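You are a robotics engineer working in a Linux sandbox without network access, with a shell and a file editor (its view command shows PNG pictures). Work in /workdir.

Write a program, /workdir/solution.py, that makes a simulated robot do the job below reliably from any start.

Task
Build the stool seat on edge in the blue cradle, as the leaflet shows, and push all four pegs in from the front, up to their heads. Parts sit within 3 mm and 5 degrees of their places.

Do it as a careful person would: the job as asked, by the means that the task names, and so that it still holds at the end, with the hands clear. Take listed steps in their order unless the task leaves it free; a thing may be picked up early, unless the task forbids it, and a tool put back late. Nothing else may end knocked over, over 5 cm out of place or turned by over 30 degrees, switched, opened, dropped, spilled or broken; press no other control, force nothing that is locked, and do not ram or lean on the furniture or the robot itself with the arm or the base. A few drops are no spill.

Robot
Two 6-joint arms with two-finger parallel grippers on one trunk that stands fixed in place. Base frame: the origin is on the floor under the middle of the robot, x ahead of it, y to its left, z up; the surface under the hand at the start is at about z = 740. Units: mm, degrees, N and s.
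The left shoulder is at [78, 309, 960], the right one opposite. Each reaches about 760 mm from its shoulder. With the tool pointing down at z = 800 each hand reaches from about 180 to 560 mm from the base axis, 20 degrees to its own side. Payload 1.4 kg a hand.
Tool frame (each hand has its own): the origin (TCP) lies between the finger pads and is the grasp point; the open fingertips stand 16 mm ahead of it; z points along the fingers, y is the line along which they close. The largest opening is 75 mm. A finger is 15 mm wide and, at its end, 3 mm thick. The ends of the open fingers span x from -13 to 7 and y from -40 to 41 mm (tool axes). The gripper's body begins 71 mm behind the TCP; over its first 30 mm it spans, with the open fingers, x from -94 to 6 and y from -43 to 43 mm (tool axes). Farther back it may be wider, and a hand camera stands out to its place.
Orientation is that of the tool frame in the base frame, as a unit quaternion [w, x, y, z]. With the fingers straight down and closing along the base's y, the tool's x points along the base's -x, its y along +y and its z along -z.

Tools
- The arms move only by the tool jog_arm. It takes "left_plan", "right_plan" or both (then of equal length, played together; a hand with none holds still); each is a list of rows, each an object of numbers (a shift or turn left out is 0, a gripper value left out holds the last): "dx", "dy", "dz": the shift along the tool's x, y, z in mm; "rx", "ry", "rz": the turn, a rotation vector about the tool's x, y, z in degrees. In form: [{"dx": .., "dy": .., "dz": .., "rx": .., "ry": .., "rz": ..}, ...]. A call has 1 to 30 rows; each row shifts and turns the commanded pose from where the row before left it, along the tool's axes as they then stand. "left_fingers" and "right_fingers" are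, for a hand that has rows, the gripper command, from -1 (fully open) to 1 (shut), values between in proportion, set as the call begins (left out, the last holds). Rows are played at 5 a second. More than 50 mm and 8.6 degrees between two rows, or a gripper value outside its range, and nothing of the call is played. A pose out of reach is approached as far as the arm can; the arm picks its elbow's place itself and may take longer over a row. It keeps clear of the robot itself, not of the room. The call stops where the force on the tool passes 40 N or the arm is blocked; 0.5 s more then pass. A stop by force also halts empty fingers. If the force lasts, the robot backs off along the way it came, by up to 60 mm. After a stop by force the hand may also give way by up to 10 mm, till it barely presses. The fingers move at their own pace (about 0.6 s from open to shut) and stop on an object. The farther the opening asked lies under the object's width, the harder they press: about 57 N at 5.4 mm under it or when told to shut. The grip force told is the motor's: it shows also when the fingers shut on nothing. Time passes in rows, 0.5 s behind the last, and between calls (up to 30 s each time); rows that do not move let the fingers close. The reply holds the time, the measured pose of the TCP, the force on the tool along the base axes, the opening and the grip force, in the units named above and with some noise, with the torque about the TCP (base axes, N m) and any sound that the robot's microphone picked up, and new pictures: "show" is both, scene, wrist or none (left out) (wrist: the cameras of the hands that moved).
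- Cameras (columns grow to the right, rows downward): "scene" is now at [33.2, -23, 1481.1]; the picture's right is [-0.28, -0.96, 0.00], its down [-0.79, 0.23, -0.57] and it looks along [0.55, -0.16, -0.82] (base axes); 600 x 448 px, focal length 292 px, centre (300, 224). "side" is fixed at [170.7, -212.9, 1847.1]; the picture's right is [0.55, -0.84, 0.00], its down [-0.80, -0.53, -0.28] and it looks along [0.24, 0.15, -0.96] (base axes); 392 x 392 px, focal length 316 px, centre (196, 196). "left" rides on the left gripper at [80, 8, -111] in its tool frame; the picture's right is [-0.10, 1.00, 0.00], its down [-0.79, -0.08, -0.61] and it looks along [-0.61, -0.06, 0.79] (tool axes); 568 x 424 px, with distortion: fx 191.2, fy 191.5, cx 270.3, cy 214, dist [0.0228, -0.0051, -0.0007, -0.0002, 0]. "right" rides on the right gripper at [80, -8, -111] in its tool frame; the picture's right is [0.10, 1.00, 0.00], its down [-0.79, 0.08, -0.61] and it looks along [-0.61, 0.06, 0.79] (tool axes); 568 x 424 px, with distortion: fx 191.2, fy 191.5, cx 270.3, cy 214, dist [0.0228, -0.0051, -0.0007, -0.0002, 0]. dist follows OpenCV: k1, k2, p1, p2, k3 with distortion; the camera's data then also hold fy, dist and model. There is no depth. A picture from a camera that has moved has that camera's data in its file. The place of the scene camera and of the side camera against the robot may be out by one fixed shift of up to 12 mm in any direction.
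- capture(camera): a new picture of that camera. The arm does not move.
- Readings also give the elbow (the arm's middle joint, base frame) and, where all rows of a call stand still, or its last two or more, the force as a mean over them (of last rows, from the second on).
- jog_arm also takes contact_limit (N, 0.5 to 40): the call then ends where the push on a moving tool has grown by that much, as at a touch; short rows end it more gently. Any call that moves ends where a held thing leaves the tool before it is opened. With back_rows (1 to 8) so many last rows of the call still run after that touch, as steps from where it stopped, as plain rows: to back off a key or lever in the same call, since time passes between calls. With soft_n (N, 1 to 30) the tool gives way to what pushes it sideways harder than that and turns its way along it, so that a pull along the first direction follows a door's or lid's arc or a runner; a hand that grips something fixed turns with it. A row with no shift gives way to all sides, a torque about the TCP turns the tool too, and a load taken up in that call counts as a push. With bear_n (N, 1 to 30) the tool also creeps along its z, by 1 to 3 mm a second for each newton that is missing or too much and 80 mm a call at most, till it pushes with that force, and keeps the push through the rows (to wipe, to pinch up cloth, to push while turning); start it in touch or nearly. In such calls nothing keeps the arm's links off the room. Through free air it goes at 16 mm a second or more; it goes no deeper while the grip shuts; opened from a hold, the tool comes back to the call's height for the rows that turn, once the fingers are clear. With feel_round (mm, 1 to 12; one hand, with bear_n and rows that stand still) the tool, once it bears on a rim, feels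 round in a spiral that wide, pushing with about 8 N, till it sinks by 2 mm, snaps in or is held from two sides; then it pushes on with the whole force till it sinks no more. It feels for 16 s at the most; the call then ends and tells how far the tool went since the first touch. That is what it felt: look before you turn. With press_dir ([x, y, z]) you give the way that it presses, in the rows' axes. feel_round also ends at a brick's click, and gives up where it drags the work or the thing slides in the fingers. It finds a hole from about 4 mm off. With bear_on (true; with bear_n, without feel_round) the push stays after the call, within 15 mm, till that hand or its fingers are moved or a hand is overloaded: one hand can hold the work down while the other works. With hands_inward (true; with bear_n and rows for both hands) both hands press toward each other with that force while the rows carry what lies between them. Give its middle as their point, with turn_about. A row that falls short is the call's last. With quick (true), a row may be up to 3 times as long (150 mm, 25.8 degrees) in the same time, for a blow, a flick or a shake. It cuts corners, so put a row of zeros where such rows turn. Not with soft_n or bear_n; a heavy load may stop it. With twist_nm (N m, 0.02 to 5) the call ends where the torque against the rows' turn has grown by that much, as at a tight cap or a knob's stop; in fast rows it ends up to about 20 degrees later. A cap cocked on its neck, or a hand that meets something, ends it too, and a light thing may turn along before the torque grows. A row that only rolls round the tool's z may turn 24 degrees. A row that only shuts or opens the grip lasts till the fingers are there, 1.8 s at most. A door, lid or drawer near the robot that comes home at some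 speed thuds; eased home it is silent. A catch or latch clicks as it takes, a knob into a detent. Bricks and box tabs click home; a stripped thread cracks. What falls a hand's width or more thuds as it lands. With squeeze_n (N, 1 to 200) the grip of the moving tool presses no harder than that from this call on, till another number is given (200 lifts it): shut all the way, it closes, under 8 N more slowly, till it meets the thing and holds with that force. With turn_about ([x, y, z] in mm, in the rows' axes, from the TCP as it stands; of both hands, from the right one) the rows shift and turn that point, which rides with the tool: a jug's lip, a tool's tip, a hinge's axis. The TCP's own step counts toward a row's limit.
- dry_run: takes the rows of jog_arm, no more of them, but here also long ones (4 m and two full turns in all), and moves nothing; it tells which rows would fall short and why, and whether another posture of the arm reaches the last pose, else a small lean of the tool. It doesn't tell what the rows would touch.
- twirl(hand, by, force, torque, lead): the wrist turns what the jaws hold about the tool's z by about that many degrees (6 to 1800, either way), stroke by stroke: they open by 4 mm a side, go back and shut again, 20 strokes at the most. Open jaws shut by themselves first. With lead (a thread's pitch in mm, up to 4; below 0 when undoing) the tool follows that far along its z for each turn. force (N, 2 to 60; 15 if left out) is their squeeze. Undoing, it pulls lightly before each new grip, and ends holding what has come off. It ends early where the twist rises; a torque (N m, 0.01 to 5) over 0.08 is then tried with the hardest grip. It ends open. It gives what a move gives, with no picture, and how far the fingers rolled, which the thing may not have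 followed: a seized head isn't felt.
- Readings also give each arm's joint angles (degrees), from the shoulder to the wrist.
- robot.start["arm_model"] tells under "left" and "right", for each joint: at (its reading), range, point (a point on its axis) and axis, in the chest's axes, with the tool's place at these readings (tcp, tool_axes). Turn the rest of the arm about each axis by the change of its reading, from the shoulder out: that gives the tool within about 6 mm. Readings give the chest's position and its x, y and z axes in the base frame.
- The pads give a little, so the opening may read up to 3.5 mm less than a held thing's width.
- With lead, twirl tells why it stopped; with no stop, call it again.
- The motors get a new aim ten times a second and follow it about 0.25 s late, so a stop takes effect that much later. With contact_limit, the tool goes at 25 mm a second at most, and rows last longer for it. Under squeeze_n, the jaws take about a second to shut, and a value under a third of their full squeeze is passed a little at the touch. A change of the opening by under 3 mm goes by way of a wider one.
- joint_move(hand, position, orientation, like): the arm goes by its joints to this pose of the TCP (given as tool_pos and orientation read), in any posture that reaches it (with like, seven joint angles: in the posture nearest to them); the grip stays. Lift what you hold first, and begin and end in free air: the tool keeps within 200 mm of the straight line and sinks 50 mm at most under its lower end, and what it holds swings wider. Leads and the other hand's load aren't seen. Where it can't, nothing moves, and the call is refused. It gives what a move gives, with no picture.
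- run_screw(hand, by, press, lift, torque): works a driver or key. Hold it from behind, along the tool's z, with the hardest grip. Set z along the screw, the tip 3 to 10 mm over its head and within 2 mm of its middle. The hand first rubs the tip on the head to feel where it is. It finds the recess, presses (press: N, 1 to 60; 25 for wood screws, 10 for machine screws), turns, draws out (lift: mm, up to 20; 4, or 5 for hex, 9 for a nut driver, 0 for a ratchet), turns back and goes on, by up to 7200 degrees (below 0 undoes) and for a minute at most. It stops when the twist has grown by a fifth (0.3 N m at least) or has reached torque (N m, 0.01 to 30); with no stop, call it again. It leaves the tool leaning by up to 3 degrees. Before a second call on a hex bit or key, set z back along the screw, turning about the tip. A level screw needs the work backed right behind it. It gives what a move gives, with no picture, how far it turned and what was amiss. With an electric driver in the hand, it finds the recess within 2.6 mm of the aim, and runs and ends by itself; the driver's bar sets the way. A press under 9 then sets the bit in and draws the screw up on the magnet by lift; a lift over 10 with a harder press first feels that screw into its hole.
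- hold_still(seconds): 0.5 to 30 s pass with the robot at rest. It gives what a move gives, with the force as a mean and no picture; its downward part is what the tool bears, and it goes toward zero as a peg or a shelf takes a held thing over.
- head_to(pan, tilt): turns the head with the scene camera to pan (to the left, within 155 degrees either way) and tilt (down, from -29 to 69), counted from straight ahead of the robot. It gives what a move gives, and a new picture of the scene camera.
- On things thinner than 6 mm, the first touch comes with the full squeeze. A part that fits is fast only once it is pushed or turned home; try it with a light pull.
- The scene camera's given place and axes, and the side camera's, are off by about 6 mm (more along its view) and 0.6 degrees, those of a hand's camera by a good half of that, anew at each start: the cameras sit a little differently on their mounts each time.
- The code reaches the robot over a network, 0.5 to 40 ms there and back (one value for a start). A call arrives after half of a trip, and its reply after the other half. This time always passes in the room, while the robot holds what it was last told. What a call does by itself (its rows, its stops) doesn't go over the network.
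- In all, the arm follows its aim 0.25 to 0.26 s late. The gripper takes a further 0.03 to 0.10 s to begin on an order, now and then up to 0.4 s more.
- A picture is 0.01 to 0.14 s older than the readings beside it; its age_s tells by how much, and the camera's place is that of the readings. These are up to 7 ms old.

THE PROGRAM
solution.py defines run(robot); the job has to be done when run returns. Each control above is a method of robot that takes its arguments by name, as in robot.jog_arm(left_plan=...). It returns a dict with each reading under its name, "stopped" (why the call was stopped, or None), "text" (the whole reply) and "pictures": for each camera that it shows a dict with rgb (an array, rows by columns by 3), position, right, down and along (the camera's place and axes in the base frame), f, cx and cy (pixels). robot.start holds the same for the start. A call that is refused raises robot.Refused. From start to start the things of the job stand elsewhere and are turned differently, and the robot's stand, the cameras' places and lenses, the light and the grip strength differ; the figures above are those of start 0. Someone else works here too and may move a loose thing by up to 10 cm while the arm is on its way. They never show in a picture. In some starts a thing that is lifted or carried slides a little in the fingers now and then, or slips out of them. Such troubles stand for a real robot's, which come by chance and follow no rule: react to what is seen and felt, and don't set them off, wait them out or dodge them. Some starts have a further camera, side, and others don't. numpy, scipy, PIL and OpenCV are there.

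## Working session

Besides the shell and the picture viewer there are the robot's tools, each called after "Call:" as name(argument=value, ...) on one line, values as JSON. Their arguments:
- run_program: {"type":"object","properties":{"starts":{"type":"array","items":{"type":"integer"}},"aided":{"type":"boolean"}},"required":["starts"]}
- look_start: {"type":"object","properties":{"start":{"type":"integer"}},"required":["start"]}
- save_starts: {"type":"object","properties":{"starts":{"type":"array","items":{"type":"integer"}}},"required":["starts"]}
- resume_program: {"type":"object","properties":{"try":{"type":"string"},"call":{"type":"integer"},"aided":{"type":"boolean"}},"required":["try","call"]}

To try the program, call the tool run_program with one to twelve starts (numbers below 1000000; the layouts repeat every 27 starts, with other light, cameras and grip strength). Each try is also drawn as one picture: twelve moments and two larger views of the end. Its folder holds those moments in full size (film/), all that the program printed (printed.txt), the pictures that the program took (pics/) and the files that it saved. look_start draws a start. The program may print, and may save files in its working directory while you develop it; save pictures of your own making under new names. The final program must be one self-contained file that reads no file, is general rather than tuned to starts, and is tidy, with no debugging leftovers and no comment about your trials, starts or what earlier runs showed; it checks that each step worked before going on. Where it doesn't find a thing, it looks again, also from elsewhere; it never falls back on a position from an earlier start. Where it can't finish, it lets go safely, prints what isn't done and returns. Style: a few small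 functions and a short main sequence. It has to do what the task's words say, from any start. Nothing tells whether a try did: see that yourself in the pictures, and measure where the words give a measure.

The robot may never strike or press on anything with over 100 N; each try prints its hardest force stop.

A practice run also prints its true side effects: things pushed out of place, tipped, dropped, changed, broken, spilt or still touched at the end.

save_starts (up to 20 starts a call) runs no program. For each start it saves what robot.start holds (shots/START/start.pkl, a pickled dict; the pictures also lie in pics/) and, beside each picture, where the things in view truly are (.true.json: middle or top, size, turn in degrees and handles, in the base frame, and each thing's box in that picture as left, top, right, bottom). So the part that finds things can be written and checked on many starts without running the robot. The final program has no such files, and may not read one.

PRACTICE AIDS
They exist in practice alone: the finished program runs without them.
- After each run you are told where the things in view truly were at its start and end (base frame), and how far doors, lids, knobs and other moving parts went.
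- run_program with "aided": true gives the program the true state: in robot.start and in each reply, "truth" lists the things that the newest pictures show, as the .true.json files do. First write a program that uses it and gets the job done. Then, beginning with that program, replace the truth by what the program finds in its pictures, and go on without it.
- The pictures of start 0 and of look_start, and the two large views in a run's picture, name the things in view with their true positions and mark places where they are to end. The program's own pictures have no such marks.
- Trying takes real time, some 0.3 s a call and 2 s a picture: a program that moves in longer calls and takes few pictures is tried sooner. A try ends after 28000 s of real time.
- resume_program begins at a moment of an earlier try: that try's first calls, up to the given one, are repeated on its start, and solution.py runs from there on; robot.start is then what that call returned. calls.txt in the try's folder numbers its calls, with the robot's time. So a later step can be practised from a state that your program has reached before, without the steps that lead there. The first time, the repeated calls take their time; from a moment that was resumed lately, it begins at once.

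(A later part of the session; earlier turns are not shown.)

```bash
cd /workdir && cat src/f_finding.py src/g_grasps.py
```

```text
# ---------------------------------------------------------------- finding things

TABLE = 740
# Each kind of part: what is seen of it at rest, and its pose over the surface.
RESTS = [(SLAT, STORED_SLAT, shift(z=110)), (SLAT, SLAT, shift(z=7) @ turn(y=90)),
         (RAIL, RAIL, shift(z=15)), (RAIL, RAIL, shift(z=12) @ turn(y=90)), (PEG, PEG, shift(z=7))]
# The tint of each thing, and how much that varies with the light.
TINTS = {CRADLE: ((-.1, -.16, -.55), (.16, .16, .6)), RAIL: ((.12, .31, -.22), (.18, .2, .45)),
         SLAT: ((.15, .25, -.38), (.13, .16, .45)), PEG: ((.42, .52, -.55), (.18, .2, .55))}
TINTS[STORED_SLAT] = TINTS[SLAT]


def resemblance(view, shape, pixels, along, weights, inner):
    """How well outlines, lengthwise and crosswise alike, and the tint within them match the picture."""
    way = np.exp(2j * np.angle(along))
    share = .5 + .5 * np.cos(np.angle(way) - np.angle((weights * way).sum(-1, keepdims=True)))
    match = view.frames(pixels) * (view.at(view.grain, pixels) * way.conj()).real
    lengthwise, crosswise = ((w * match).sum(-1) / (w.sum(-1) + 1e-9) for w in (weights * share, weights * (1 - share)))
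    tint, width = TINTS[shape]
    off = (((view.at(view.tint, inner) - tint) / width) ** 2).sum(-1)
    return np.sqrt(lengthwise.clip(0) * (crosswise + .1).clip(0) * (view.frames(inner) / (1 + off ** 3)).mean(-1))


def likeness(bench, view, part):
    """How much the view shows the part where it is thought to be; less if other things hide it."""
    others, inner = bench.standing(part) + bench.loads(), apply(part.T, part.shape.core)
    _, pixels, normals, weights = outline(view, [(part.shape, part.T)], others)
    inner = inner[~hidden(view.T[:3, 3], inner, others + view.blockers)]
    if not len(inner):
        return 0
    return (len(inner) / len(part.shape.core)) ** .4 * resemblance(view, part.shape, pixels, normals @ (1j, -1), weights, view.project(inner))


def placed(points, places):
    """The points, laid down at each of some places (x, y, z, turn in radians)."""
    flat = points[..., :2] @ (1, 1j) * np.exp(1j * places[:, 3:]) + places[:, :1] + 1j * places[:, 1:2]
    return np.stack([flat.real, flat.imag, points[..., 2] + places[:, 2:3]], -1)


def guess_places(view, points, steps, levels, count=200000):
    """Places that put one of these level edge points on an edge in the picture."""
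    eye, pixels = view.T[:3, 3], np.argwhere(np.abs(view.grain) > .4)[:, ::-1]
    along = np.exp(.5j * np.angle(view.at(view.grain, pixels)))
    i, k, z = RNG.integers(len(pixels), size=count), RNG.integers(len(points), size=count), RNG.choice(levels, count)
    a, b = ((eye[:2] + ray[:, :2] * ((points[k, 2] + z - eye[2]) / ray[:, 2].clip(None, -1e-3))[:, None]) @ (1, 1j)
            for ray in (view.rays(pixels + step)[i] for step in (0, np.c_[along.real, along.imag])))
    yaw = np.angle((b - a) * RNG.choice(SIDES, count) / (steps[k, :2] @ (1, 1j)))
    flat = a - points[k, :2] @ (1, 1j) * np.exp(1j * yaw)
    return np.c_[flat.real, flat.imag, z, yaw]


def candidates(view, shape, rest, levels, possible):
    """The few poses in which a shape at rest looks most like something in the view."""
    points, steps, faces = apply(rest, shape.points), shape.steps @ rest[:3, :3].T, shape.faces @ inv(rest)

    def rate(places, some):
        eye = placed((view.T[:3, 3] - places[:, :3])[:, None], places * (0, 0, 0, -1))[:, 0]
        facing = (np.einsum('nk,sfk->nsf', eye, faces[some, :, :3]) + faces[some, :, 3] > 0).any(2)
        a, b, inner = (view.project(placed(p, places)) for p in (points[some], (points + steps)[some], apply(rest, shape.core)))
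        return resemblance(view, shape, a, (b - a) @ (1, 1j), facing * norm(b - a, axis=2), inner)

    upper = (np.abs(steps[:, 2]) < .01) & (faces[..., 2] > .5).any(1)
    places = guess_places(view, points[upper], steps[upper], levels)
    places = places[possible(places[:, :3])][:40000]
    for samples, jitter in ((60, 4), (150, 2), (300, 0)):
        some = RNG.choice(len(points), samples)
        scores = np.concatenate([rate(places[i:i + 4000], some) for i in range(0, len(places), 4000)] + [[]])
        places = places[np.argsort(-scores)[:(scores > .1).sum()]]
        places = places[np.sort(np.unique(places // (8, 8, 99, .3), axis=0, return_index=True)[1])][:250]
        places = np.vstack([places, *(places + jitter * RNG.normal(size=places.shape) * (1, 1, 0, 1 / shape.size)
                                      for _ in range(9 * (jitter > 0)))])
    apart = [p for i, p in enumerate(places) if (norm(places[:i, :2] - p[:2], axis=1) > 15).all()]
    return [shift(*p[:3]) @ turn(z=np.degrees(p[3])) @ rest for p in apart[:7]]


def resting(shape):
    """The covariance of the pose of a part that has only been glimpsed at rest."""
    return spread(5, 5, 4, *[1.5 if shape is RAIL else .7] * 2, 1.5 + 120 / shape.size)


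def sightings(bench, view):
    """Whatever in a view might be a loose part."""
    def on_bench(points):
        x, y, z = apply(inv(bench.cradle.T), points).T
        over_cradle = (np.abs(x) < 70) & (np.abs(y) < 140)
        return (x > -200) & (x < np.where(np.abs(y) < 230, 170, 240)) & (np.abs(y) < 560) & ((z > BOARD + 5) == over_cradle)

    found = [(view, kind, Part(shape, T, resting(shape))) for kind, shape, rest in RESTS if bench.needs(kind)
             and (kind is not PEG or view.T[2, 3] < TABLE + 550)
             for T in candidates(view, shape, rest, TABLE + np.array([BOARD, BOARD, 20]), on_bench)]
    for _, _, part in found:
        bench.refit(view, part)
    return found


def take_stock(bench, views):
    """Takes the likeliest sightings that don't overlap for the loose parts."""
    bench.sockets = [socket for socket in bench.sockets if all(norm((part.T - socket.T)[:3, 3]) > 25 for part in bench.loose)]
    bench.loose = []
    for view in views:
        view.sightings = view.sightings or sightings(bench, view)
    options = [option for view in views for option in view.sightings]
    while True:
        taken = bench.bodies([bench.cradle, *bench.built, *bench.loose])
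        options = [(view, kind, part) for view, kind, part in options if bench.missing(kind) > 0
                   and not any(shape.holds(apply(inv(T) @ part.T, part.shape.core)).any() for shape, T in taken)]
        rated = [(likeness(bench, view, part), view, kind, part) for view, kind, part in options]
        best = least((-score - .2 * (part.shape is STORED_SLAT), view, kind, part) for score, view, kind, part in rated if score > .33)
        if not best:
            return
        _, view, kind, part = best
        bench.loose.append(Part(kind, part.T, part.cov))
        bench.loose[-1].score = -best[0] - .2 * (part.shape is STORED_SLAT)  #dbg
        bench.refit(view, bench.loose[-1])
        if part.shape is STORED_SLAT:
            bench.sockets.append(Part(SOCKET, part.T))


# ---------------------------------------------------------------- choosing grasps

class Grasp:
    """A pose T of the tool in a part's axes, the width it holds and how little it is liked."""

    def __init__(self, T, width, cost):
        self.T, self.width, self.cost = T, width, cost


def leaning(back, up, lean):
    """The tool at a point of the x-z plane, closing along y, its fingers leaning from down toward +x."""
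    return shift(-back, 0, up) @ turn(y=180 - lean)


GRASPS = {
    RAIL: [Grasp(side @ leaning(back, 21 - width / 2 - max(lean - 40, 0) / 10 if width > 24 else 5 - max(lean - 40, 0) / 10, lean), width,
                 abs(lean - 20) / 30 + abs(back - 5) / 30 + (width > 24))
           for side, width in ((turn(z=90), 24), (turn(y=90) @ turn(z=90), 30))
           for lean in (-20, 0, 20, 35, 48, 60, 70) for back in (-55, -20, 0, 20, 55)],
    SLAT: [Grasp(leaning(back, up - 109, lean), 54, abs(lean - 68) / 10 + abs(up - 86) / 20 + abs(back - 4) / 5)
           for lean, up in ((68, 86), (63, 84), (68, 96), (74, 98)) for back in (4, 8, 12.5)],
    PEG: [Grasp(leaning(20.5, up, lean), 14, abs(lean - 45) / 8) for lean, up in ((45, 12), (38, 12.5), (52, 11))]
    + [Grasp(shift(x=-11.5) @ turn(z=heading) @ leaning(lean / 3.5, 12, lean), 14, 4) for heading, lean in ((0, 0), (0, 20), (180, 0), (180, 25), (180, 45))],
}


def way_in(part_T, grasp, shape):
    """The direction in which the open hand comes up to a part."""
    if shape is SLAT and abs(part_T[2, 2]) > .7:
        return (part_T @ grasp.T)[:3, 2]
    return -UP


def strain(room, T, offsets, width):
    """How awkward the tool's pose T is, together with these shifts of it; infinite where it can't be."""
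    q, worst = None, 0
    for offset in [np.zeros(3), *offsets]:
        q = room.arm.reach(shift(*offset) @ T, q)
        gap = -1 if q is None else room.clearance(q, width, load=False)
        if gap < 0:
            return np.inf
        worst = max(worst, max(0, 25 - room.arm.leeway(q)) / 10 + max(0, 45 - q[2]) / 20 + max(0, 3 - gap) / 3)
    return worst


def least(options):
    """The cheapest of some (cost, ...) options, or None if all are impossible."""
    best = min(options, key=lambda option: option[0], default=None)
    return best if best and best[0] < np.inf else None


def picks(bench, part, arm, grasps):
    """For each grasp that can pick the part up: its strain and the fitting one of the part's like poses."""
    foot = apply(inv(bench.cradle.T) @ part.T, part.shape.points)[:, 2].min()
    room = Room(bench, arm, floor=min(BOARD, foot), alone=True)
    found = {grasp: least((strain(room, T @ grasp.T, (-60 * way_in(T, grasp, part.shape), 45 * UP), gape(grasp)), T)
                          for T in part.T @ SYMMETRIES[part.shape] if (T @ grasp.T)[2, 2] < -.15) for grasp in grasps}
    return {grasp: best for grasp, best in found.items() if best}


def placings(bench, joint, arm, grasps, slack=0):
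    """For each grasp that can put a part into the joint: its strain and the part's like pose there."""
    seat = bench.seat(joint)
    room = Room(bench, arm, more=[(joint.shape, seat)], floor=0, alone=True, slack=slack)
    back = -(joint.depth + 12) * bench.way(joint)
    found = {grasp: least((strain(room, seat @ S @ grasp.T, [back], grasp.width + 6), S)
                          for S in SYMMETRIES[joint.shape] if (seat @ S @ grasp.T)[2, 2] < -.15) for grasp in grasps}
    return {grasp: best for grasp, best in found.items() if best}


def costs(found):
    return {grasp: cost + grasp.cost for grasp, (cost, _) in found.items()}


def gape(grasp):
    return min(OPEN, max(48, grasp.width + 26))


def meeting(bench, shape, giver, gives, takes):
    """The best (cost, giver's grasp, taker's grasp, the part's pose, its like pose) for a hand-over."""
    options, taker = [], bench.other(giver)
    rooms = [Room(bench, arm, alone=True) for arm in (giver, taker)]
    pairs = [(gives[give] + takes[take], give, take, S) for give in gives for take in takes for S in SYMMETRIES[shape]
             if hands_apart(giver, give.T, gape(give), taker, S @ take.T, gape(take))]
    for cost, give, take, S in sorted(pairs, key=lambda pair: pair[0])[:12]:
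        for _ in range(40):
            pointing = turn(z=RNG.uniform(10, 70) * np.sign(-giver.pivots[0, 1])) @ turn(y=RNG.uniform(100, 170))
            T = shift(*RNG.uniform((330, -90, 960), (430, 90, 1100))) @ pointing @ turn(z=RNG.uniform(-120, 120)) @ inv(give.T)
            total = cost + strain(rooms[1], T @ S @ take.T, [-60 * (T @ S @ take.T)[:3, 2]], gape(take))
            if total < np.inf:
                options.append((total + strain(rooms[0], T @ give.T, [-50 * (T @ give.T)[:3, 2]], gape(give)), give, take, T, S))
    return least(options)


def hands_apart(a, A, width_a, b, B, width_b):
    """Whether two hands at these poses keep clear of each other."""
    one, two = a.hand_balls(width_a, A)[:, None], b.hand_balls(width_b, B)
    return (norm(one[..., :3] - two[:, :3], axis=2) - one[..., 3] - two[:, 3]).min() > 12


def vantage(bench, arm, points, sight, distance, more=()):
    """A tool pose from which the hand's camera has the points in plain view, about along the sight line."""
    spot, room, options = np.mean(points, 0), Room(bench, arm, more), []
    heading = np.degrees(np.arctan2(*(spot - arm.pivots[0])[1::-1]))
    for _ in range(1500):
        R = turn(z=heading + RNG.normal() * 30) @ leaning(0, 0, RNG.uniform(-10, 100)) @ turn(z=RNG.normal() * 25)
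        x, y, far = RNG.normal() * .3, RNG.uniform(-.7, -.1), RNG.uniform(1, 2)
        ray = (R @ arm.mount)[:3, :3] @ (x, y, 1) / norm((x, y, 1))
        T = shift(*spot - far * distance * ray - (R @ arm.mount)[:3, 3]) @ R
        options.append((4 * norm(ray - sight / norm(sight)) + 3 * (far - 1) + 1.5 * np.hypot(x, y + .35), T))
    other = bench.other(arm)
    blockers, best = bench.standing() + hand_bodies(other.T, other.width), (np.inf, None)
    for cost, T in sorted(options, key=lambda option: option[0]):
        if cost > best[0]:
            break
        q, camera = arm.reach(T), T @ arm.mount
        if q is not None and room.clearance(q, OPEN) > 20:
            x, y, z = apply(inv(camera), points).T
            lost = (np.abs(x) > 1.25 * z) | (np.abs(y) > z) | hidden(camera[:3, 3], points, blockers + hand_bodies(T, OPEN))
            best = least([best, (cost + strain(room, T, [], OPEN) + 6 * lost.mean(), T)]) or best
    return best[1]
```

```bash
cd /workdir && cat src/h_steps.py src/i_joining.py
```

```text
# ---------------------------------------------------------------- looking round

PARKED = np.array([-38, 4, 96, 78, 90, -30])


def park(bench, arm):
    """Folds an arm back beside the bench, where it is in the way of neither the other nor the head's sight."""
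    if np.abs(arm.q - PARKED).max() > 12:
        arm.follow(Room(bench, arm).route(PARKED) if bench.cradle else np.linspace(arm.q, PARKED, 12)[1:])


def fit_mount(arm, picture):
    """Corrects the camera's place on the hand by where it sees the fingers."""
    view = View(picture)
    view.T = arm.mount
    fingers = Shape([], [((FINGER_OUTLINE + (0, arm.width / 2, 0)) * (1, s, 1), (1, 0, 0)) for s in SIDES], 1.5)
    fit = Fit(view, [(fingers, EYE)], arm.mount, spread(4, .3), guesses=400)
    if fit.quality > .55:
        arm.mount = inv(fit.move) @ arm.mount


def overview(bench):
    """Turns the head till it sees the cradle. Gives that view, set right by the cradle."""
    pan, tilt = bench.robot.start['head pan, tilt']
    for aside, lower in ((0, 0), (-20, 5), (20, -5), (-60, 0), (60, 0)):
        view = View(bench.robot.head_to(pan=pan + aside, tilt=min(tilt + lower, 68))['pictures']['scene'])
        view.blockers = bench.hands()
        poses = candidates(view, CRADLE, EYE, [TABLE], lambda points: norm(points[:, :2], axis=1) < 900)[:3]
        fits = [(Fit(view, [(CRADLE, T), *((joint.shape, T @ joint.T) for joint in bench.built)], T, spread(6, 6, 8, .5, .5, 1.5)), T) for T in poses]
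        best = least((-fit.quality, fit.move @ T) for fit, T in fits if fit.quality > .62)
        if best:
            x, y, _, _, _, yaw = untwist(best[1])
            if not bench.cradle or norm(untwist(inv(bench.cradle.T) @ shift(x, y, TABLE) @ turn(z=yaw)) * (1, 1, 1, 0, 0, 5)) > 20:
                bench.cradle = Part(CRADLE, shift(x, y, TABLE) @ turn(z=yaw))
            view.T = bench.cradle.T @ inv(best[1]) @ view.T
            return view
    raise Setback('the cradle is not to be seen')


def study_cradle(bench, arm):
    """Calibrates an arm by looking at the cradle from several sides."""
    for height, lean, heading, roll in ((210, 25, 1, 0), (130, 45, .3, 25), (150, 30, .8, -40), (100, 55, .7, 0)):
        towards = bench.cradle.T[:2, 3] - arm.pivots[0, :2]
        facing = shift(*bench.cradle.T[:3, 3]) @ turn(z=heading * np.degrees(np.arctan2(towards[1], towards[0])))
        T = next((T for back in (50, 90, 20, 130, 170, 210) for T in [facing @ leaning(back, height, lean) @ turn(z=roll)]
                  if strain(Room(bench, arm, floor=60), T, [], OPEN) < 2), None)
        if T is not None:
            travel(bench, arm, T)
            bench.view(arm)
    if not arm.errors.any():
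        raise Setback(f'the {arm.name} camera does not find the cradle')


def look_at(bench, arm, points, sight, distance):
    """Takes a hand's camera to where it sees the points, if there is such a place."""
    T = vantage(bench, arm, points, sight, distance)
    if T is not None:
        if arm.width < OPEN - 5:
            arm.fingers(OPEN)
        travel(bench, arm, T)
    return T is not None


def survey(bench):
    """Finds the loose parts anew: with the head, then with the hands' cameras, from further sides if need be."""
    for arm in bench.arms:
        park(bench, arm)
    views = [overview(bench)]
    take_stock(bench, views)
    for number, (arm, y) in enumerate(zip(bench.arms * 3, (230, -310, 100, -150, 380, -420))):
        if number > (1 if bench.setbacks < 2 else 3) and not any(map(bench.missing, SYMMETRIES)):
            break
        park(bench, bench.other(arm))
        if not arm.errors.any():
            study_cradle(bench, arm)
        points = apply(bench.cradle.T, [(x, y + aside, 25) for x in (-120, 0, 120) for aside in (-100, -30, 30, 100)])
        if look_at(bench, arm, points, bench.cradle.T[:3, :3] @ (.35, RNG.normal() * .15 * (number > 1) + .2 * (y == 230), -1), 320):
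            views.append(bench.view(arm))
        if number:
            take_stock(bench, views)
    bench.surveyed = True
    print('survey', len(views), *sorted(f"{'rsp'[[RAIL, SLAT, PEG].index(p.shape)]}{p.score:.2f}" for p in bench.loose))  #dbg


# ---------------------------------------------------------------- picking, handing over, laying down

def sight(bench, arm, part, sure=0):
    """Looks at a part that is to be picked."""
    view = bench.view(arm)
    found = bench.refit(view, part)
    log('sight', found, round(likeness(bench, view, part), 2), part.T[:3, 3], np.sqrt(np.diag(part.cov)))  #dbg
    if not found or (sure and likeness(bench, view, part) < sure):
        raise Setback('the part is not where it was')


def close_on(bench, arm, part, grasp, way):
    """Brings the open hand round a part, guided by its camera, and shuts it."""
    arm.fingers(gape(grasp))
    part.cov = part.cov + resting(part.shape) * np.diag((1, 1, .1, .3, .3, 1))
    for back, sure in ((90, .3), (40, 0)):
        T = next((T for k in (1, .7, .5) for T in [shift(*-k * back * way) @ part.T @ grasp.T]
                  if strain(Room(bench, arm), T, [], arm.width) < np.inf), None)
        if T is None:
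            raise Setback('the part cannot be reached')
        travel(bench, arm, T)
        sight(bench, arm, part, sure)
    arm.way_out = -55 * way
    for _ in range(3):
        arm.settle(part.T @ grasp.T, way)
        sight(bench, arm, part)
        miss = untwist(inv(part.T @ grasp.T) @ arm.T)
        log('miss', miss.round(1))  #dbg
        if norm(miss[:3] * (1, .6, 1)) < 2.7 and norm(miss[3:]) < 2:
            break
    arm.fingers(0)
    if not -5 < arm.width - grasp.width < 2.5:
        raise Setback(f'the fingers closed to {arm.width:.0f} mm, not on the part')
    arm.held, arm.grip, arm.grip_cov = part, between_pads(inv(arm.T) @ part.T), spread(1.5, .6, 1.5, 2.5, 1, 1)


def between_pads(grip):
    """A part's pose in the tool's axes once the pads have centred and squared it."""
    normal = grip[:3, np.argmax(np.abs(grip[1, :3]))]
    grip = turn(*np.degrees(np.cross(normal * np.sign(normal[1]), (0, 1, 0)))) @ grip
    return shift(y=-grip[1, 3]) @ grip


def track_load(bench, arm, view, doubt=0):
    """Corrects the pose of the part in a hand by a view; it may have slid in the fingers."""
    part, T = arm.held, arm.T
    for slip in (spread(.4, .2, .4, .4, .7, .3), spread(6, 1, 6, 2, 8, 2)):
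        fit = Fit(view, [(part.shape, T @ arm.grip)], T, arm.grip_cov + slip + doubt, bench.standing())
        note(view, 'held', fit, [(part.shape, fit.move @ T @ arm.grip)], bench.standing())  #dbg
        if fit.found:
            arm.grip, arm.grip_cov = twist(fit.twist) @ arm.grip, fit.cov
            return True
    return False


def pick(bench, arm, part, grasp, T):
    """Picks a part up; T is the one of its like poses that the grasp is meant for."""
    park(bench, bench.other(arm))
    part.T = T
    close_on(bench, arm, part, grasp, way_in(T, grasp, part.shape))
    bench.loose.remove(part)
    arm.way_out = 45 * UP
    arm.leave()
    track_load(bench, arm, bench.view(arm))
    log('picked', untwist(arm.grip @ grasp.T).round(1))  #dbg


def let_go(arm, way_out):
    arm.held, arm.way_out = None, way_out
    arm.fingers(arm.width + 11)
    arm.leave()


def hand_over(bench, giver, take, T, like):
    """Holds the part out at T; the other hand takes it, and the first one lets go."""
    part, taker = giver.held, bench.other(giver)
    park(bench, taker)
    travel(bench, giver, T @ inv(giver.grip))
    track_load(bench, giver, bench.view(giver))
    part.T, part.cov, giver.held = giver.T @ giver.grip @ like, spread(3, 1.5), None
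    bench.loose.append(part)
    try:
        close_on(bench, taker, part, take, (part.T @ take.T)[:3, 2])
    finally:
        bench.loose.remove(part)
        giver.held, giver.grip = part, inv(giver.T) @ part.T
    taker.way_out = None
    giver.held, giver.way_out = None, -50 * giver.T[:3, 2]
    giver.fingers(giver.width + 30)
    giver.leave()
    track_load(bench, taker, bench.view(taker))
    log('taken', untwist(taker.grip @ take.T).round(1))  #dbg
    park(bench, giver)


def lay_down(bench, arm, fitting):
    """Lays the held part on the bench, if possible so that it can be picked up in one of the fitting grasps."""
    part, room, options = arm.held, Room(bench, arm, floor=0, alone=True, slack=4), []
    things = Room(bench, arm, floor=-50)
    rests = [rest for _, shape, rest in RESTS if shape is part.shape]
    for _ in range(3000):
        place = shift(*RNG.uniform((-150, -330), (60, 330))) @ turn(z=RNG.uniform(0, 360)) @ rests[RNG.integers(len(rests))]
        x, y, _ = apply(place, part.shape.points).T
        bare = np.abs(y).max() < 135
        T = bench.cradle.T @ shift(z=1 if bare else BOARD) @ place
        if x.min() < -175 or things.gap(with_radius(apply(T, part.shape.points[::5]), 0)) < 20:
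            continue
        best = least((strain(room, T @ S @ inv(arm.grip), [45 * UP], arm.width + 12), T @ S)
                     for S in SYMMETRIES[part.shape] if (T @ S @ inv(arm.grip))[2, 2] < -.3)
        if best:
            again = [cost + fitting[hand][grasp] for hand in bench.arms
                     for grasp, (cost, _) in picks(bench, Part(part.shape, T), hand, fitting[hand]).items()]
            options.append((best[0] + 3 * (not bare) + min([20, *again]), best[1]))
        if len(options) > 40:
            break
    if not options:
        raise Setback('there is no room to lay the part down')
    T = least(options)[1]
    log('lay', least(options)[0], untwist(inv(bench.cradle.T) @ T))  #dbg
    park(bench, bench.other(arm))
    travel(bench, arm, shift(z=35) @ T @ inv(arm.grip))
    track_load(bench, arm, bench.view(arm))
    arm.way_out = 45 * UP
    arm.settle(T @ inv(arm.grip), -UP)
    part.T, part.cov = T, resting(part.shape)
    bench.loose.append(part)
    let_go(arm, 55 * UP)


def takings(shape, giver, taker, fitting):
    """The grasps in which to take a part over: those that fit the joint, or else such that it can be handed back."""
    if shape is PEG:
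        return {}
    return fitting[taker] or {grasp: grasp.cost + 3 for grasp in GRASPS[shape] if any(
        hands_apart(taker, grasp.T, gape(grasp), giver, S @ last.T, gape(last)) for last in fitting[giver] for S in SYMMETRIES[shape])}


def best_pick(bench, shape, fitting):
    """The arm, part, grasp and like pose to pick with: straight for the joint, else for a hand-over, else anyhow."""
    found = {(arm, part): picks(bench, part, arm, GRASPS[shape]) for arm in bench.arms for part in bench.loose if part.shape is shape}
    best = least((cost + fitting[arm][grasp], arm, part, grasp) for (arm, part), some in found.items()
                 for grasp, (cost, _) in some.items() if grasp in fitting[arm])
    if not best:
        plans = {(arm, part): meeting(bench, shape, arm, costs(some), takings(shape, arm, bench.other(arm), fitting)) for (arm, part), some in found.items()}
        best = least((plan[0], *key, plan[1]) for key, plan in plans.items() if plan)
    best = best or least((cost, *key, grasp) for key, some in found.items() for grasp, cost in costs(some).items())
    if not best:
        raise Setback('no such part is within reach')
    log('pick', round(best[0], 1), best[1].name, best[2].T[:3, 3], untwist(best[3].T))  #dbg
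    return *best[1:], found[best[1:3]][best[3]][1]


def fetch(bench, joint):
    """Gets a part into a hand so that it can be put into the joint. Gives that arm."""
    shape = joint.shape
    fitting = {arm: costs(placings(bench, joint, arm, GRASPS[shape])) for arm in bench.arms}
    for _ in range(5):
        if not bench.loads():
            if not bench.surveyed:
                survey(bench)
            pick(bench, *best_pick(bench, shape, fitting))
        arm = next(arm for arm in bench.arms if arm.held)
        held = Grasp(inv(arm.grip), arm.width, 0)
        placing = placings(bench, joint, arm, [held], slack=4)
        if placing:
            arm.grip = arm.grip @ inv(placing[held][1])
            return arm
        plan = meeting(bench, shape, arm, {held: 0}, takings(shape, arm, bench.other(arm), fitting))
        if plan:
            hand_over(bench, arm, *plan[2:])
        else:
            lay_down(bench, arm, fitting)
    raise Setback('the part could not be got into a fitting grasp')


# ---------------------------------------------------------------- putting in

def watch(bench, joint, arm):
    """Takes a hand's camera to where it sees the joint well. Tells whether there is such a place."""
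    seat = bench.seat(joint)
    points = np.vstack([joint.tips - back * joint.axis for back in (24, 40, 60)])
    if joint.shape is PEG:
        side = np.sign(apply(inv(seat), arm.pivots[0])[1])
        return look_at(bench, arm, apply(seat, points), seat[:3, :3] @ (.6, -side, -.4), 160)
    return look_at(bench, arm, apply(seat, points - (13, 0, 0)), seat[:3, :3] @ (1, 0, .15 if joint is TOP else -.6), 190)


def view_work(bench, joint, arm):
    """A new view from a hand's camera, and how the parts that a joint goes into have moved in it from their rest."""
    bench.sway = EYE
    view = bench.view(arm, steady=TOP not in joint.hosts)
    if not joint.hosts:
        return view, EYE
    A = adjoint(inv(arm.T) @ bench.seat(BOTTOM))
    play = spread(.7, .7, .2, .1, 2.5 if TOP in joint.hosts else .5, .3)
    fit = bench.fit(view, joint.hosts, arm.T, arm.doubt() + A @ play @ A.T)
    if not fit.found:
        raise Setback('the work is not to be seen in its place')
    return view, fit.move


def observe(bench, joint, arm, eyes):
    """Looks at the held part and at what it is to go into; gives how far it has to go, and how far it is off."""
    looks, seen = [view_work(bench, joint, eye) for eye in eyes], False
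    bench.sway = looks[0][1]
    for eye, (view, sway) in zip(eyes, looks):
        view.T = bench.sway @ inv(sway) @ view.T
        seen |= track_load(bench, arm, view, (eye is not arm) * arm.doubt())
        log('    ', eye.name[0], untwist(inv(bench.seat(joint)) @ arm.T @ arm.grip).round(1), np.round(bench.offset(joint, arm.T @ arm.grip), 1), 'sway', untwist(inv(bench.cradle.T @ joint.T) @ sway @ bench.cradle.T @ joint.T).round(1))  #dbg
    if not seen:
        raise Setback('the part is not to be seen in the hand')
    return bench.offset(joint, arm.T @ arm.grip)


def short_of(bench, joint, arm, togo):
    """The pose of the tool that leaves its part so far short of the seat."""
    return bench.seat(joint) @ shift(*-togo * joint.axis) @ inv(arm.grip)


def line_up(bench, joint, arm, eyes):
    """Brings the held part's leading end to rest right before its opening."""
    observe(bench, joint, arm, eyes)
    for attempt in range(7):
        arm.settle(short_of(bench, joint, arm, joint.depth + (7 if attempt == 0 else 4)), bench.way(joint))
        togo, aside = observe(bench, joint, arm, eyes)
        if aside < 1.1 + attempt / 10:
            break
    return togo


def shaken(path):
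    """The joint path with a tremble that keeps the joints, and the parts that rub, from sticking."""
    return [q + s * RNG.choice(SIDES, 6) * (.1, .1, .15, .3, .3, .3) for q in path for s in SIDES] + [path[-1]] * 2


def push_in(bench, joint, arm, eyes, togo):
    """Pushes the held part in, step by step, till it is home or goes no further."""
    stalls = 0
    for _ in range(14):
        path = arm.line(short_of(bench, joint, arm, max(togo - 7, -2) - 3 * stalls), 2.5)
        arm.follow(shaken(path) if stalls else path, free=False)
        before, togo = togo, observe(bench, joint, arm, eyes)[0]
        stalls = stalls + 1 if before - togo < 1.5 else 0
        log('  push', round(togo, 1), stalls, bench.robot.last[arm.name + '_ft_force'], truth_near(bench, joint))  #dbg
        if togo < HOME or stalls > (0 if togo < 10 else 2):
            break
    return togo


def gauge(bench, joint, eye):
    """Measures how far the part in a joint still has to go. Tells whether it was seen there."""
    togo = bench.built.pop(joint)
    try:
        view, bench.sway = view_work(bench, joint, eye)
        seat, along = bench.seat(joint), np.r_[joint.axis, 0, 0, 0]
        fits = [(Fit(view, [(joint.shape, T)], T, spread(.7, 1.2) + 25 * np.outer(along, along), bench.standing()), T)
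                for T in (seat, seat @ shift(*-max(togo, 8) * joint.axis))]
        fit, T = max(fits, key=lambda option: option[0].quality)
        note(view, 'gauge', fit, [(joint.shape, fit.move @ T)], bench.standing())  #dbg
        if fit.found:
            togo = bench.offset(joint, fit.move @ T)[0]
        log('  gauge', eye.name, round(fit.quality, 2), round(fit.weight), round(togo, 1), untwist(inv(seat) @ fit.move @ T).round(1), truth_near(bench, joint))  #dbg
        return fit.found
    finally:
        bench.built[joint], bench.sway = togo, EYE


def insert(bench, joint):
    """Fetches a part, lines it up, pushes it into the joint and lets go."""
    arm = fetch(bench, joint)
    other = bench.other(arm)
    park(bench, other)
    travel(bench, arm, short_of(bench, joint, arm, joint.depth + 25))
    eyes = [arm]
    if (joint is TOP or joint in PEGS) and watch(bench, joint, other):
        eyes = [other] if joint is TOP else [arm, other]
    arm.way_out = -45 * bench.way(joint)
    togo = push_in(bench, joint, arm, eyes, line_up(bench, joint, arm, eyes))
    if togo > (joint.depth - 1.5 if joint in SLATS else joint.depth - 10):
        raise Setback('the part did not go in')
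    bench.built[joint] = max(togo, 2 * HOME)
    let_go(arm, -60 * arm.T[:3, 2] if joint in SLATS else -50 * bench.way(joint))
    gauge(bench, joint, eyes[-1])


def prodding(bench, joint):
    """The arm and the tool's pose that set the shut fingertips on the part's back, when it is home."""
    back = {PEG: (-22.5, 0, 0), SLAT: (0, 0, 109), RAIL: (0, RNG.choice(SIDES) * PITCH / 2, 15)}[joint.shape]
    corner = shift(12 if joint.shape is PEG else -7, 0, -16)
    poses = [(abs(heading) / 20 + abs(lean - 55) / 10, bench.seat(joint) @ shift(*back) @ turn(z=heading) @ leaning(0, 0, lean) @ corner)
             for heading in (0, -20, 20) for lean in (55, 48, 62)]
    rooms = [Room(bench, arm, floor=0, but=[joint], alone=True) for arm in bench.arms]
    best = least((cost + strain(room, T, [-45 * bench.way(joint)], 0) + norm((room.arm.T - T)[:3, 3]) / 200, room.arm, T)
                 for room in rooms for cost, T in poses)
    if not best:
        raise Setback('no hand reaches the part')
    return best[1:]


def press_home(bench, joint):
    """Presses a part that stands proud home with the fingertips, while the other hand watches."""
    arm, T = prodding(bench, joint)
    eye, way = bench.other(arm), bench.way(joint)
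    park(bench, eye)
    arm.fingers(0)
    travel(bench, arm, shift(*-(bench.built[joint] + 25) * way) @ T)
    bench.view(arm)
    eye = eye if watch(bench, joint, eye) else arm
    if not gauge(bench, joint, eye):
        del bench.built[joint]
        raise Setback('the part is not in its joint')
    for beyond in (4, 9, 16):
        if bench.built[joint] < HOME:
            return
        arm.way_out = -(25 + beyond) * way
        arm.settle(shift(*-(bench.built[joint] + 5) * way) @ T, way)
        arm.follow(arm.line(shift(*beyond * way) @ T, 2), free=False)
        arm.leave()
        gauge(bench, joint, eye)
    if bench.built[joint] > HOME:
        raise Setback('the part does not go home')


# ---------------------------------------------------------------- the job

PATIENCE = 12  # setbacks


def back_off(bench):
    """After a setback: notes what the hands still hold and takes them clear."""
    bench.sway, bench.surveyed = EYE, False
    for arm in bench.arms:
        with contextlib.suppress(Setback):
            if arm.held:
                arm.fingers(0)
        if arm.width < EMPTY:
            arm.held = None
        with contextlib.suppress(Setback):
            if not arm.held and arm.way_out is not None:
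                arm.fingers(arm.width + 20)
            arm.leave()


def unfinished(bench):
    return [joint for joint in JOINTS if bench.built.get(joint, np.inf) > HOME]


def build(bench):
    """Works through the joints in their order, and goes on after setbacks."""
    while unfinished(bench) and bench.setbacks < PATIENCE:
        joint = unfinished(bench)[0]
        try:
            if not bench.cradle:
                survey(bench)
            log('##', joint.name, bench.built.get(joint))  #dbg
            snap(bench)  #dbg
            (press_home if joint in bench.built else insert)(bench, joint)
            print(joint.name[:1] + joint.name.split()[-2][:1] + joint.name.split()[1][:1], f'{bench.built[joint]:.1f}', end='; ')  #dbg
        except (Setback, bench.robot.Refused) as why:
            print(f'{joint.name}: {why}')
            log('!!', traceback.format_exc()[-900:])  #dbg
            bench.setbacks += 1
            back_off(bench)


def finish(bench):
    """Lays down what is still held, takes the hands clear and tells what isn't done."""
    for arm in bench.arms:
        with contextlib.suppress(Setback, bench.robot.Refused):
            if arm.held:
                lay_down(bench, arm, dict.fromkeys(bench.arms, {}))
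    for arm in bench.arms:
        with contextlib.suppress(Setback, bench.robot.Refused):
            park(bench, arm)
    left = ', '.join(joint.name for joint in unfinished(bench))
    print(f'Not done: {left}.' if left else 'The seat is built and all four pegs are home.')


def run(robot):
    bench = Bench(robot)
    for arm in bench.arms:
        fit_mount(arm, robot.start['pictures'][arm.name])
    build(bench)
    finish(bench)
```

```bash
cd /workdir && cat dev/dbg.py dev/build.py dev/fake.py tmp/plan.py dev/replay.py
```

```text
import sys,pickle,os,time,atexit,traceback
np.set_printoptions(suppress=True,precision=2,linewidth=200)
DBG=dict(n=0,log=[],verbose=True)
def note(view,what,fit,bodies,others):
    if not hasattr(view,'im'):
        DBG['n']+=1;view.n=DBG['n'];view.lines=0
        view.im=(255*cv2.resize(view.image[...,::-1],None,fx=2.5,fy=2.5,interpolation=cv2.INTER_CUBIC).clip(0,1)**.85).astype(np.uint8)
    nm={id(s):n for n,s in dict(RAIL=RAIL,SLAT=SLAT,PEG=PEG,CRADLE=CRADLE,SOCKET=SOCKET,PALM=PALM,F0=FINGERS[0],F1=FINGERS[1]).items()};enc=lambda B:[(nm.get(id(s)),T) for s,T in B]
    a=getattr(view,'arm',None)
    rec=dict(n=view.n,what=what,T=view.T,focal=view.focal,centre=view.centre,dist=view.distortion,bodies=enc(bodies),others=enc(others),blockers=enc(view.blockers),q=fit.quality,w=fit.weight,twist=fit.twist,cov=fit.cov)
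    if view.lines==0: rec['jpg']=cv2.imencode('.png',view.raw)[1]
    if a: rec.update(arm=a.name,reading=a.reading,side=a.side,aim=a.aim,mount=a.mount,load=a.held is not None)
    rec['truth']=DBG.get('truth')
    pickle.dump(rec,open('views.pkl','ab'))
    if what=='near': bodies=bodies[:0] or bodies
    col=dict(fixed=(0,255,0),part=(255,0,255),held=(255,0,0)).get(what,(0,0,255))
    for u in outline(view,bodies,others)[1]: cv2.circle(view.im,tuple(np.round(((u+.5)*2.5-.5)*16).astype(int)),12,col,-1,cv2.LINE_AA,4)
    t=f'{what} q{fit.quality:.2f} w{fit.weight:.0f} {fit.twist.round(1)}'
    cv2.putText(view.im,f'{view.n} '+t,(8,view.im.shape[0]-12-24*view.lines),0,.7,col,2);view.lines+=1
    os.makedirs('ov',exist_ok=True);cv2.imwrite(f'ov/{view.n:03d}.jpg',view.im,[1,90])
    open('fits.txt','a').write(f'{view.n} {t}\n')
def jlog(a,path,run,free):
    e=a.q-path[-1];J=a.chain(a.q)[2]
    pickle.dump(dict(arm=a.name,q=a.q,lead=a.aim-a.reading,side=a.side,run=run,free=free,e=e,n=len(path),last=path[-1]-path[-2] if len(path)>1 else 0*e,load=a.held is not None),open('joints.pkl','ab'))
    open('fits.txt','a').write(f'     {a.name[0]} e={e.round(2)} side={a.side.astype(int)} run={run.round(1)} -> {(a.T[:3,:3]@(J@e)[:3]).round(1)}\n')
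class Spy:
    def __init__(s,r): s.r=r;s.start=r.start;s.Refused=r.Refused;s.n=0;s.last=r.start
    def __getattr__(s,k):
        f=getattr(s.r,k)
        def g(**a):
            o=f(**a);s.n+=1;s.last=o;DBG['truth']=[(t['name'],t['centre'],t['yaw'],t['tilt']) for t in o.get('truth') or []]
            open('fits.txt','a').write(f'  call {s.n} {k} t={o.get("t")} {o.get("stopped") or ""} {[x for x in o if "sound" in x or "reach" in x or "hear" in x]} w={o.get("left_width")},{o.get("right_width")} {[o[x] for x in o if "sound" in x] or ""}\n')
            return o
        return g
def log(*a): print(*a,file=open('fits.txt','a'))
def snap(bench):
    r=bench.robot
    for o in [bench]+bench.arms: o.robot=None
    names={id(j):i for i,j in enumerate(JOINTS)};sh={id(s):n for n,s in dict(RAIL=RAIL,SLAT=SLAT,PEG=PEG,CRADLE=CRADLE,SOCKET=SOCKET).items()}
    class P(pickle.Pickler):
        def persistent_id(s,o): return ('J',names[id(o)]) if id(o) in names else ('S',sh[id(o)]) if id(o) in sh else ('C',o.__name__) if o is Bench or o is Arm or o is Part else None
    P(open(f'snap_{r.n}.pkl','wb')).dump(bench)
    for o in [bench]+bench.arms: o.robot=r
    log('SNAP call',r.n)
def unsnap(f,robot):
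    class U(pickle.Unpickler):
        def persistent_load(s,k): return JOINTS[k[1]] if k[0]=='J' else globals()[k[1]]
    b=U(open(f,'rb')).load()
    for o in [b]+b.arms: o.robot=robot
    return b
def truth_near(b,j):
    C=b.cradle.T;out=[]
    for n,c,yaw,tilt in DBG.get('truth') or []:
        k=n.split()[-1];l=apply(inv(C),c)
        if any(dict(rail=RAIL,slat=SLAT,peg=PEG).get(k) is x.shape and norm(l-x.T[:3,3])<45 for x in [j]+j.hosts[:1]): out.append(f'{k}{l.round().astype(int)}{tilt}')
    return ' '.join(out)

plain_run=run
def run(robot): plain_run(Spy(robot))
import glob,sys
src=''.join(open(f).read() for f in sorted(glob.glob('/workdir/src/[a-y]_*.py')))
if len(sys.argv)>1 and sys.argv[1]=='final':
    src=''.join(l for l in src.splitlines(True) if not l.rstrip().endswith('#dbg'))
    open('/workdir/solution.py','w').write(src)
else:
    open('/workdir/dev/lib.py','w').write(src)
    open('/workdir/solution.py','w').write(src+''.join('\n'+open('/workdir/dev/'+f+'.py').read() for f in sys.argv[1:]))
import sys,pickle,time; sys.path[:0]=['/workdir/dev','/workdir/tmp']
from lib import *
from truth import things
np.set_printoptions(suppress=True,precision=1,linewidth=200)
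CR={8:(507,-20),9:(557,-70),10:(557,-70),11:(507,30),15:(507,80),16:(507,-70),17:(507,-20),18:(507,-20),19:(507,-70),21:(507,80),22:(507,30),26:(507,80)}
def true_parts(s):
    out=[];cr=None
    for t in things(s):
        k=t['name'].split()[-1];T=shift(*t['centre'])@turn(z=t['yaw']+90)
        if k=='cradle': cr=shift(0,0,-30)@T
        if k=='rail': out.append(Part(RAIL,T@turn(y=90*(t['tilt']>45))))
        if k=='slat': out.append(Part(SLAT,T))
        if k=='peg': out.append(Part(PEG,T))
    return Part(CRADLE,cr if cr is not None else shift(*CR[s],740)),out
def fake(s):
    class R: start=pickle.load(open(f'/workdir/shots/{s}/start.pkl','rb'))
    b=Bench(R);b.cradle,b.loose=true_parts(s);b.sockets=[Part(SOCKET,p.T) for p in b.loose if p.shape is SLAT]
    return b
import sys,time;sys.path[:0]=['/workdir/dev','/workdir/tmp']
import lib
from fake import *
lib.log=lambda *a:None
def job(s):
    b=fake(s);out=[];t=time.time()
    for a in b.arms: a.reading=PARKED.astype(float)
    for j in JOINTS:
        fit={a:costs(placings(b,j,a,GRASPS[j.shape])) for a in b.arms};txt=''.join(a.name[0].upper() for a in b.arms if fit[a])+':'
        try: a,p,g,T=best_pick(b,j.shape,fit)
        except Setback: out.append(txt+'NOPICK');b.built[j]=0;continue
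        c=picks(b,p,a,[g])[g][0];b.loose.remove(p);txt+=a.name[0]+f'{c:.0f}'
        for k in range(3):
            h=Grasp(g.T@twist(RNG.normal(size=6)*[1.5,0,1.5,0,1.5,0]),g.width,0);pl=placings(b,j,a,[h],4)
            if pl: txt+=f'+{pl[h][0]:.0f}';break
            plan=meeting(b,j.shape,a,{h:0},takings(j.shape,a,b.other(a),fit))
            if not plan: txt+='LAY';break
            a=b.other(a);g=plan[2];txt+=f'>{plan[0]:.0f}'
        else: txt+='LOOP'
        out.append(txt);b.built[j]=0
    pr=[]
    for j in JOINTS:
        try: pr.append(prodding(b,j)[0].name[0])
        except Setback: pr.append('-')
    return f'{s} {time.time()-t:.0f}s '+' '.join(out)+' '+''.join(pr)
if __name__=='__main__':
    from multiprocessing import Pool
    for r in Pool(2).imap(job,list(map(int,sys.argv[1:])) or range(27)): print(r,flush=True)
import sys,pickle,time; sys.path[:0]=['/workdir/dev','/workdir/tmp']
import lib
from lib import *
from mont import mont
np.set_printoptions(suppress=True,precision=2,linewidth=200)
SH=dict(RAIL=RAIL,SLAT=SLAT,PEG=PEG,CRADLE=CRADLE,SOCKET=SOCKET,PALM=PALM,F0=FINGERS[0],F1=FINGERS[1])
def loadall(f):
    out=[];h=open(f,'rb')
    while True:
        try: out.append(pickle.load(h))
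        except EOFError: return out
def records(run,want=lambda r:True):
    raw={};out=[]
    for r in loadall(f'/workdir/runs/{run}/views.pkl'):
        if 'jpg' in r: raw[r['n']]=r['jpg']
        if not want(r): continue
        T=r['T'];v=View(dict(rgb=cv2.imdecode(raw[r['n']],1),position=T[:3,3],right=T[:3,0],down=T[:3,1],along=T[:3,2],f=r['focal'][0],fy=r['focal'][1],cx=r['centre'][0],cy=r['centre'][1],dist=r['dist']))
        r['names']=[n for n,T in r['bodies']];r['run']=run
        for k in('bodies','others','blockers'): r[k]=[(SH[n],T) for n,T in r[k] if n]
        v.blockers=r['blockers'];r['view']=v;out.append(r)
    return out
def draw(v,bodies,others=(),s=3,im=None,col=(0,255,0),crop=None):
    if im is None: im=(255*cv2.resize(v.image[...,::-1],None,fx=s,fy=s,interpolation=cv2.INTER_CUBIC).clip(0,1)**.85).astype(np.uint8)
    px=outline(v,bodies,others)[1]
    for u in px: cv2.circle(im,tuple(np.round(((u+.5)*s-.5)*16).astype(int)),12,col,-1,cv2.LINE_AA,4)
    if crop:
        c=np.clip((px.mean(0)*s).astype(int),crop,np.array(im.shape[1::-1])-crop);im=im[c[1]-crop:c[1]+crop,c[0]-crop:c[0]+crop]
    return im
```

```bash
cd /workdir && python3 dev/build.py dbg && ls runs | tail -3
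```

```text
021_start22
021_start4
021_start7
```

Call:
run_program(starts=[0], aided=true)

```text
start 0: the program ran to its end; ended at 627 s after 263 calls; force stops 0; side effects: none; picture: runs/022_start0/film.png
truly, at the start (base frame, mm): seat slat middle [456.0, 206.0, 859.0], turned -95.0 degrees; seat slat middle [535.0, 198.0, 859.0], turned -95.0 degrees; seat slat middle [615.0, 191.0, 859.0], turned -95.0 degrees; mortised rail middle [489.0, -402.0, 764.0], turned 7.0 degrees; square peg middle [476.0, 93.0, 756.0], turned -95.0 degrees; square peg middle [431.0, -338.0, 756.0], turned -83.0 degrees; mortised rail middle [477.0, -496.0, 764.0], turned 17.0 degrees; square peg middle [575.0, 84.0, 756.0], turned -95.0 degrees; square peg middle [531.0, -327.0, 756.0], turned -83.0 degrees; seat cradle middle [507.0, -120.0, 770.0], turned -90.0 degrees; parts board middle [488.0, -397.0, 744.0], turned -83.0 degrees; parts board middle [531.0, 153.0, 759.0], turned -95.0 degrees
truly, at the end (base frame, mm): seat slat middle [507.0, -119.0, 884.0], turned -90.0 degrees; seat slat middle [377.0, 180.0, 753.0], turned -173.0 degrees; seat slat middle [387.0, 120.0, 770.0], turned -174.0 degrees; mortised rail middle [507.0, -120.0, 789.0], turned 90.0 degrees; square peg middle [474.0, 94.0, 756.0], turned -95.0 degrees; square peg middle [431.0, -338.0, 756.0], turned -83.0 degrees; mortised rail middle [477.0, -496.0, 764.0], turned 17.0 degrees; square peg middle [573.0, 84.0, 756.0], turned -95.0 degrees; square peg middle [531.0, -327.0, 756.0], turned -83.0 degrees; parts board middle [488.0, -397.0, 744.0], turned -83.0 degrees
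survey 3 p0.52 p0.59 p0.67 p0.80 r0.55 r0.81 s0.53 s0.55 s0.57
bbr -0.2; mms 1.4; right slat: the part did not go in
right slat: the part did not go in
right slat: the work is not to be seen in its place
survey 5 p0.52 p0.54 p0.60 p0.80 r0.58 s0.49 s0.69
right slat: the part is not where it was
survey 5 p0.60 p0.64 p0.65 p0.76 r0.63 s0.33 s0.70
right slat: the work is not to be seen in its place
right slat: the work is not to be seen in its place
right slat: the work is not to be seen in its place
right slat: the work is not to be seen in its place
right slat: the work is not to be seen in its place
right slat: the work is not to be seen in its place
right slat: the work is not to be seen in its place
right slat: the work is not to be seen in its place
Not done: right slat, left slat, top rail, right peg of the bottom rail, left peg of the bottom rail, right peg of the top rail, left peg of the top rail.
```

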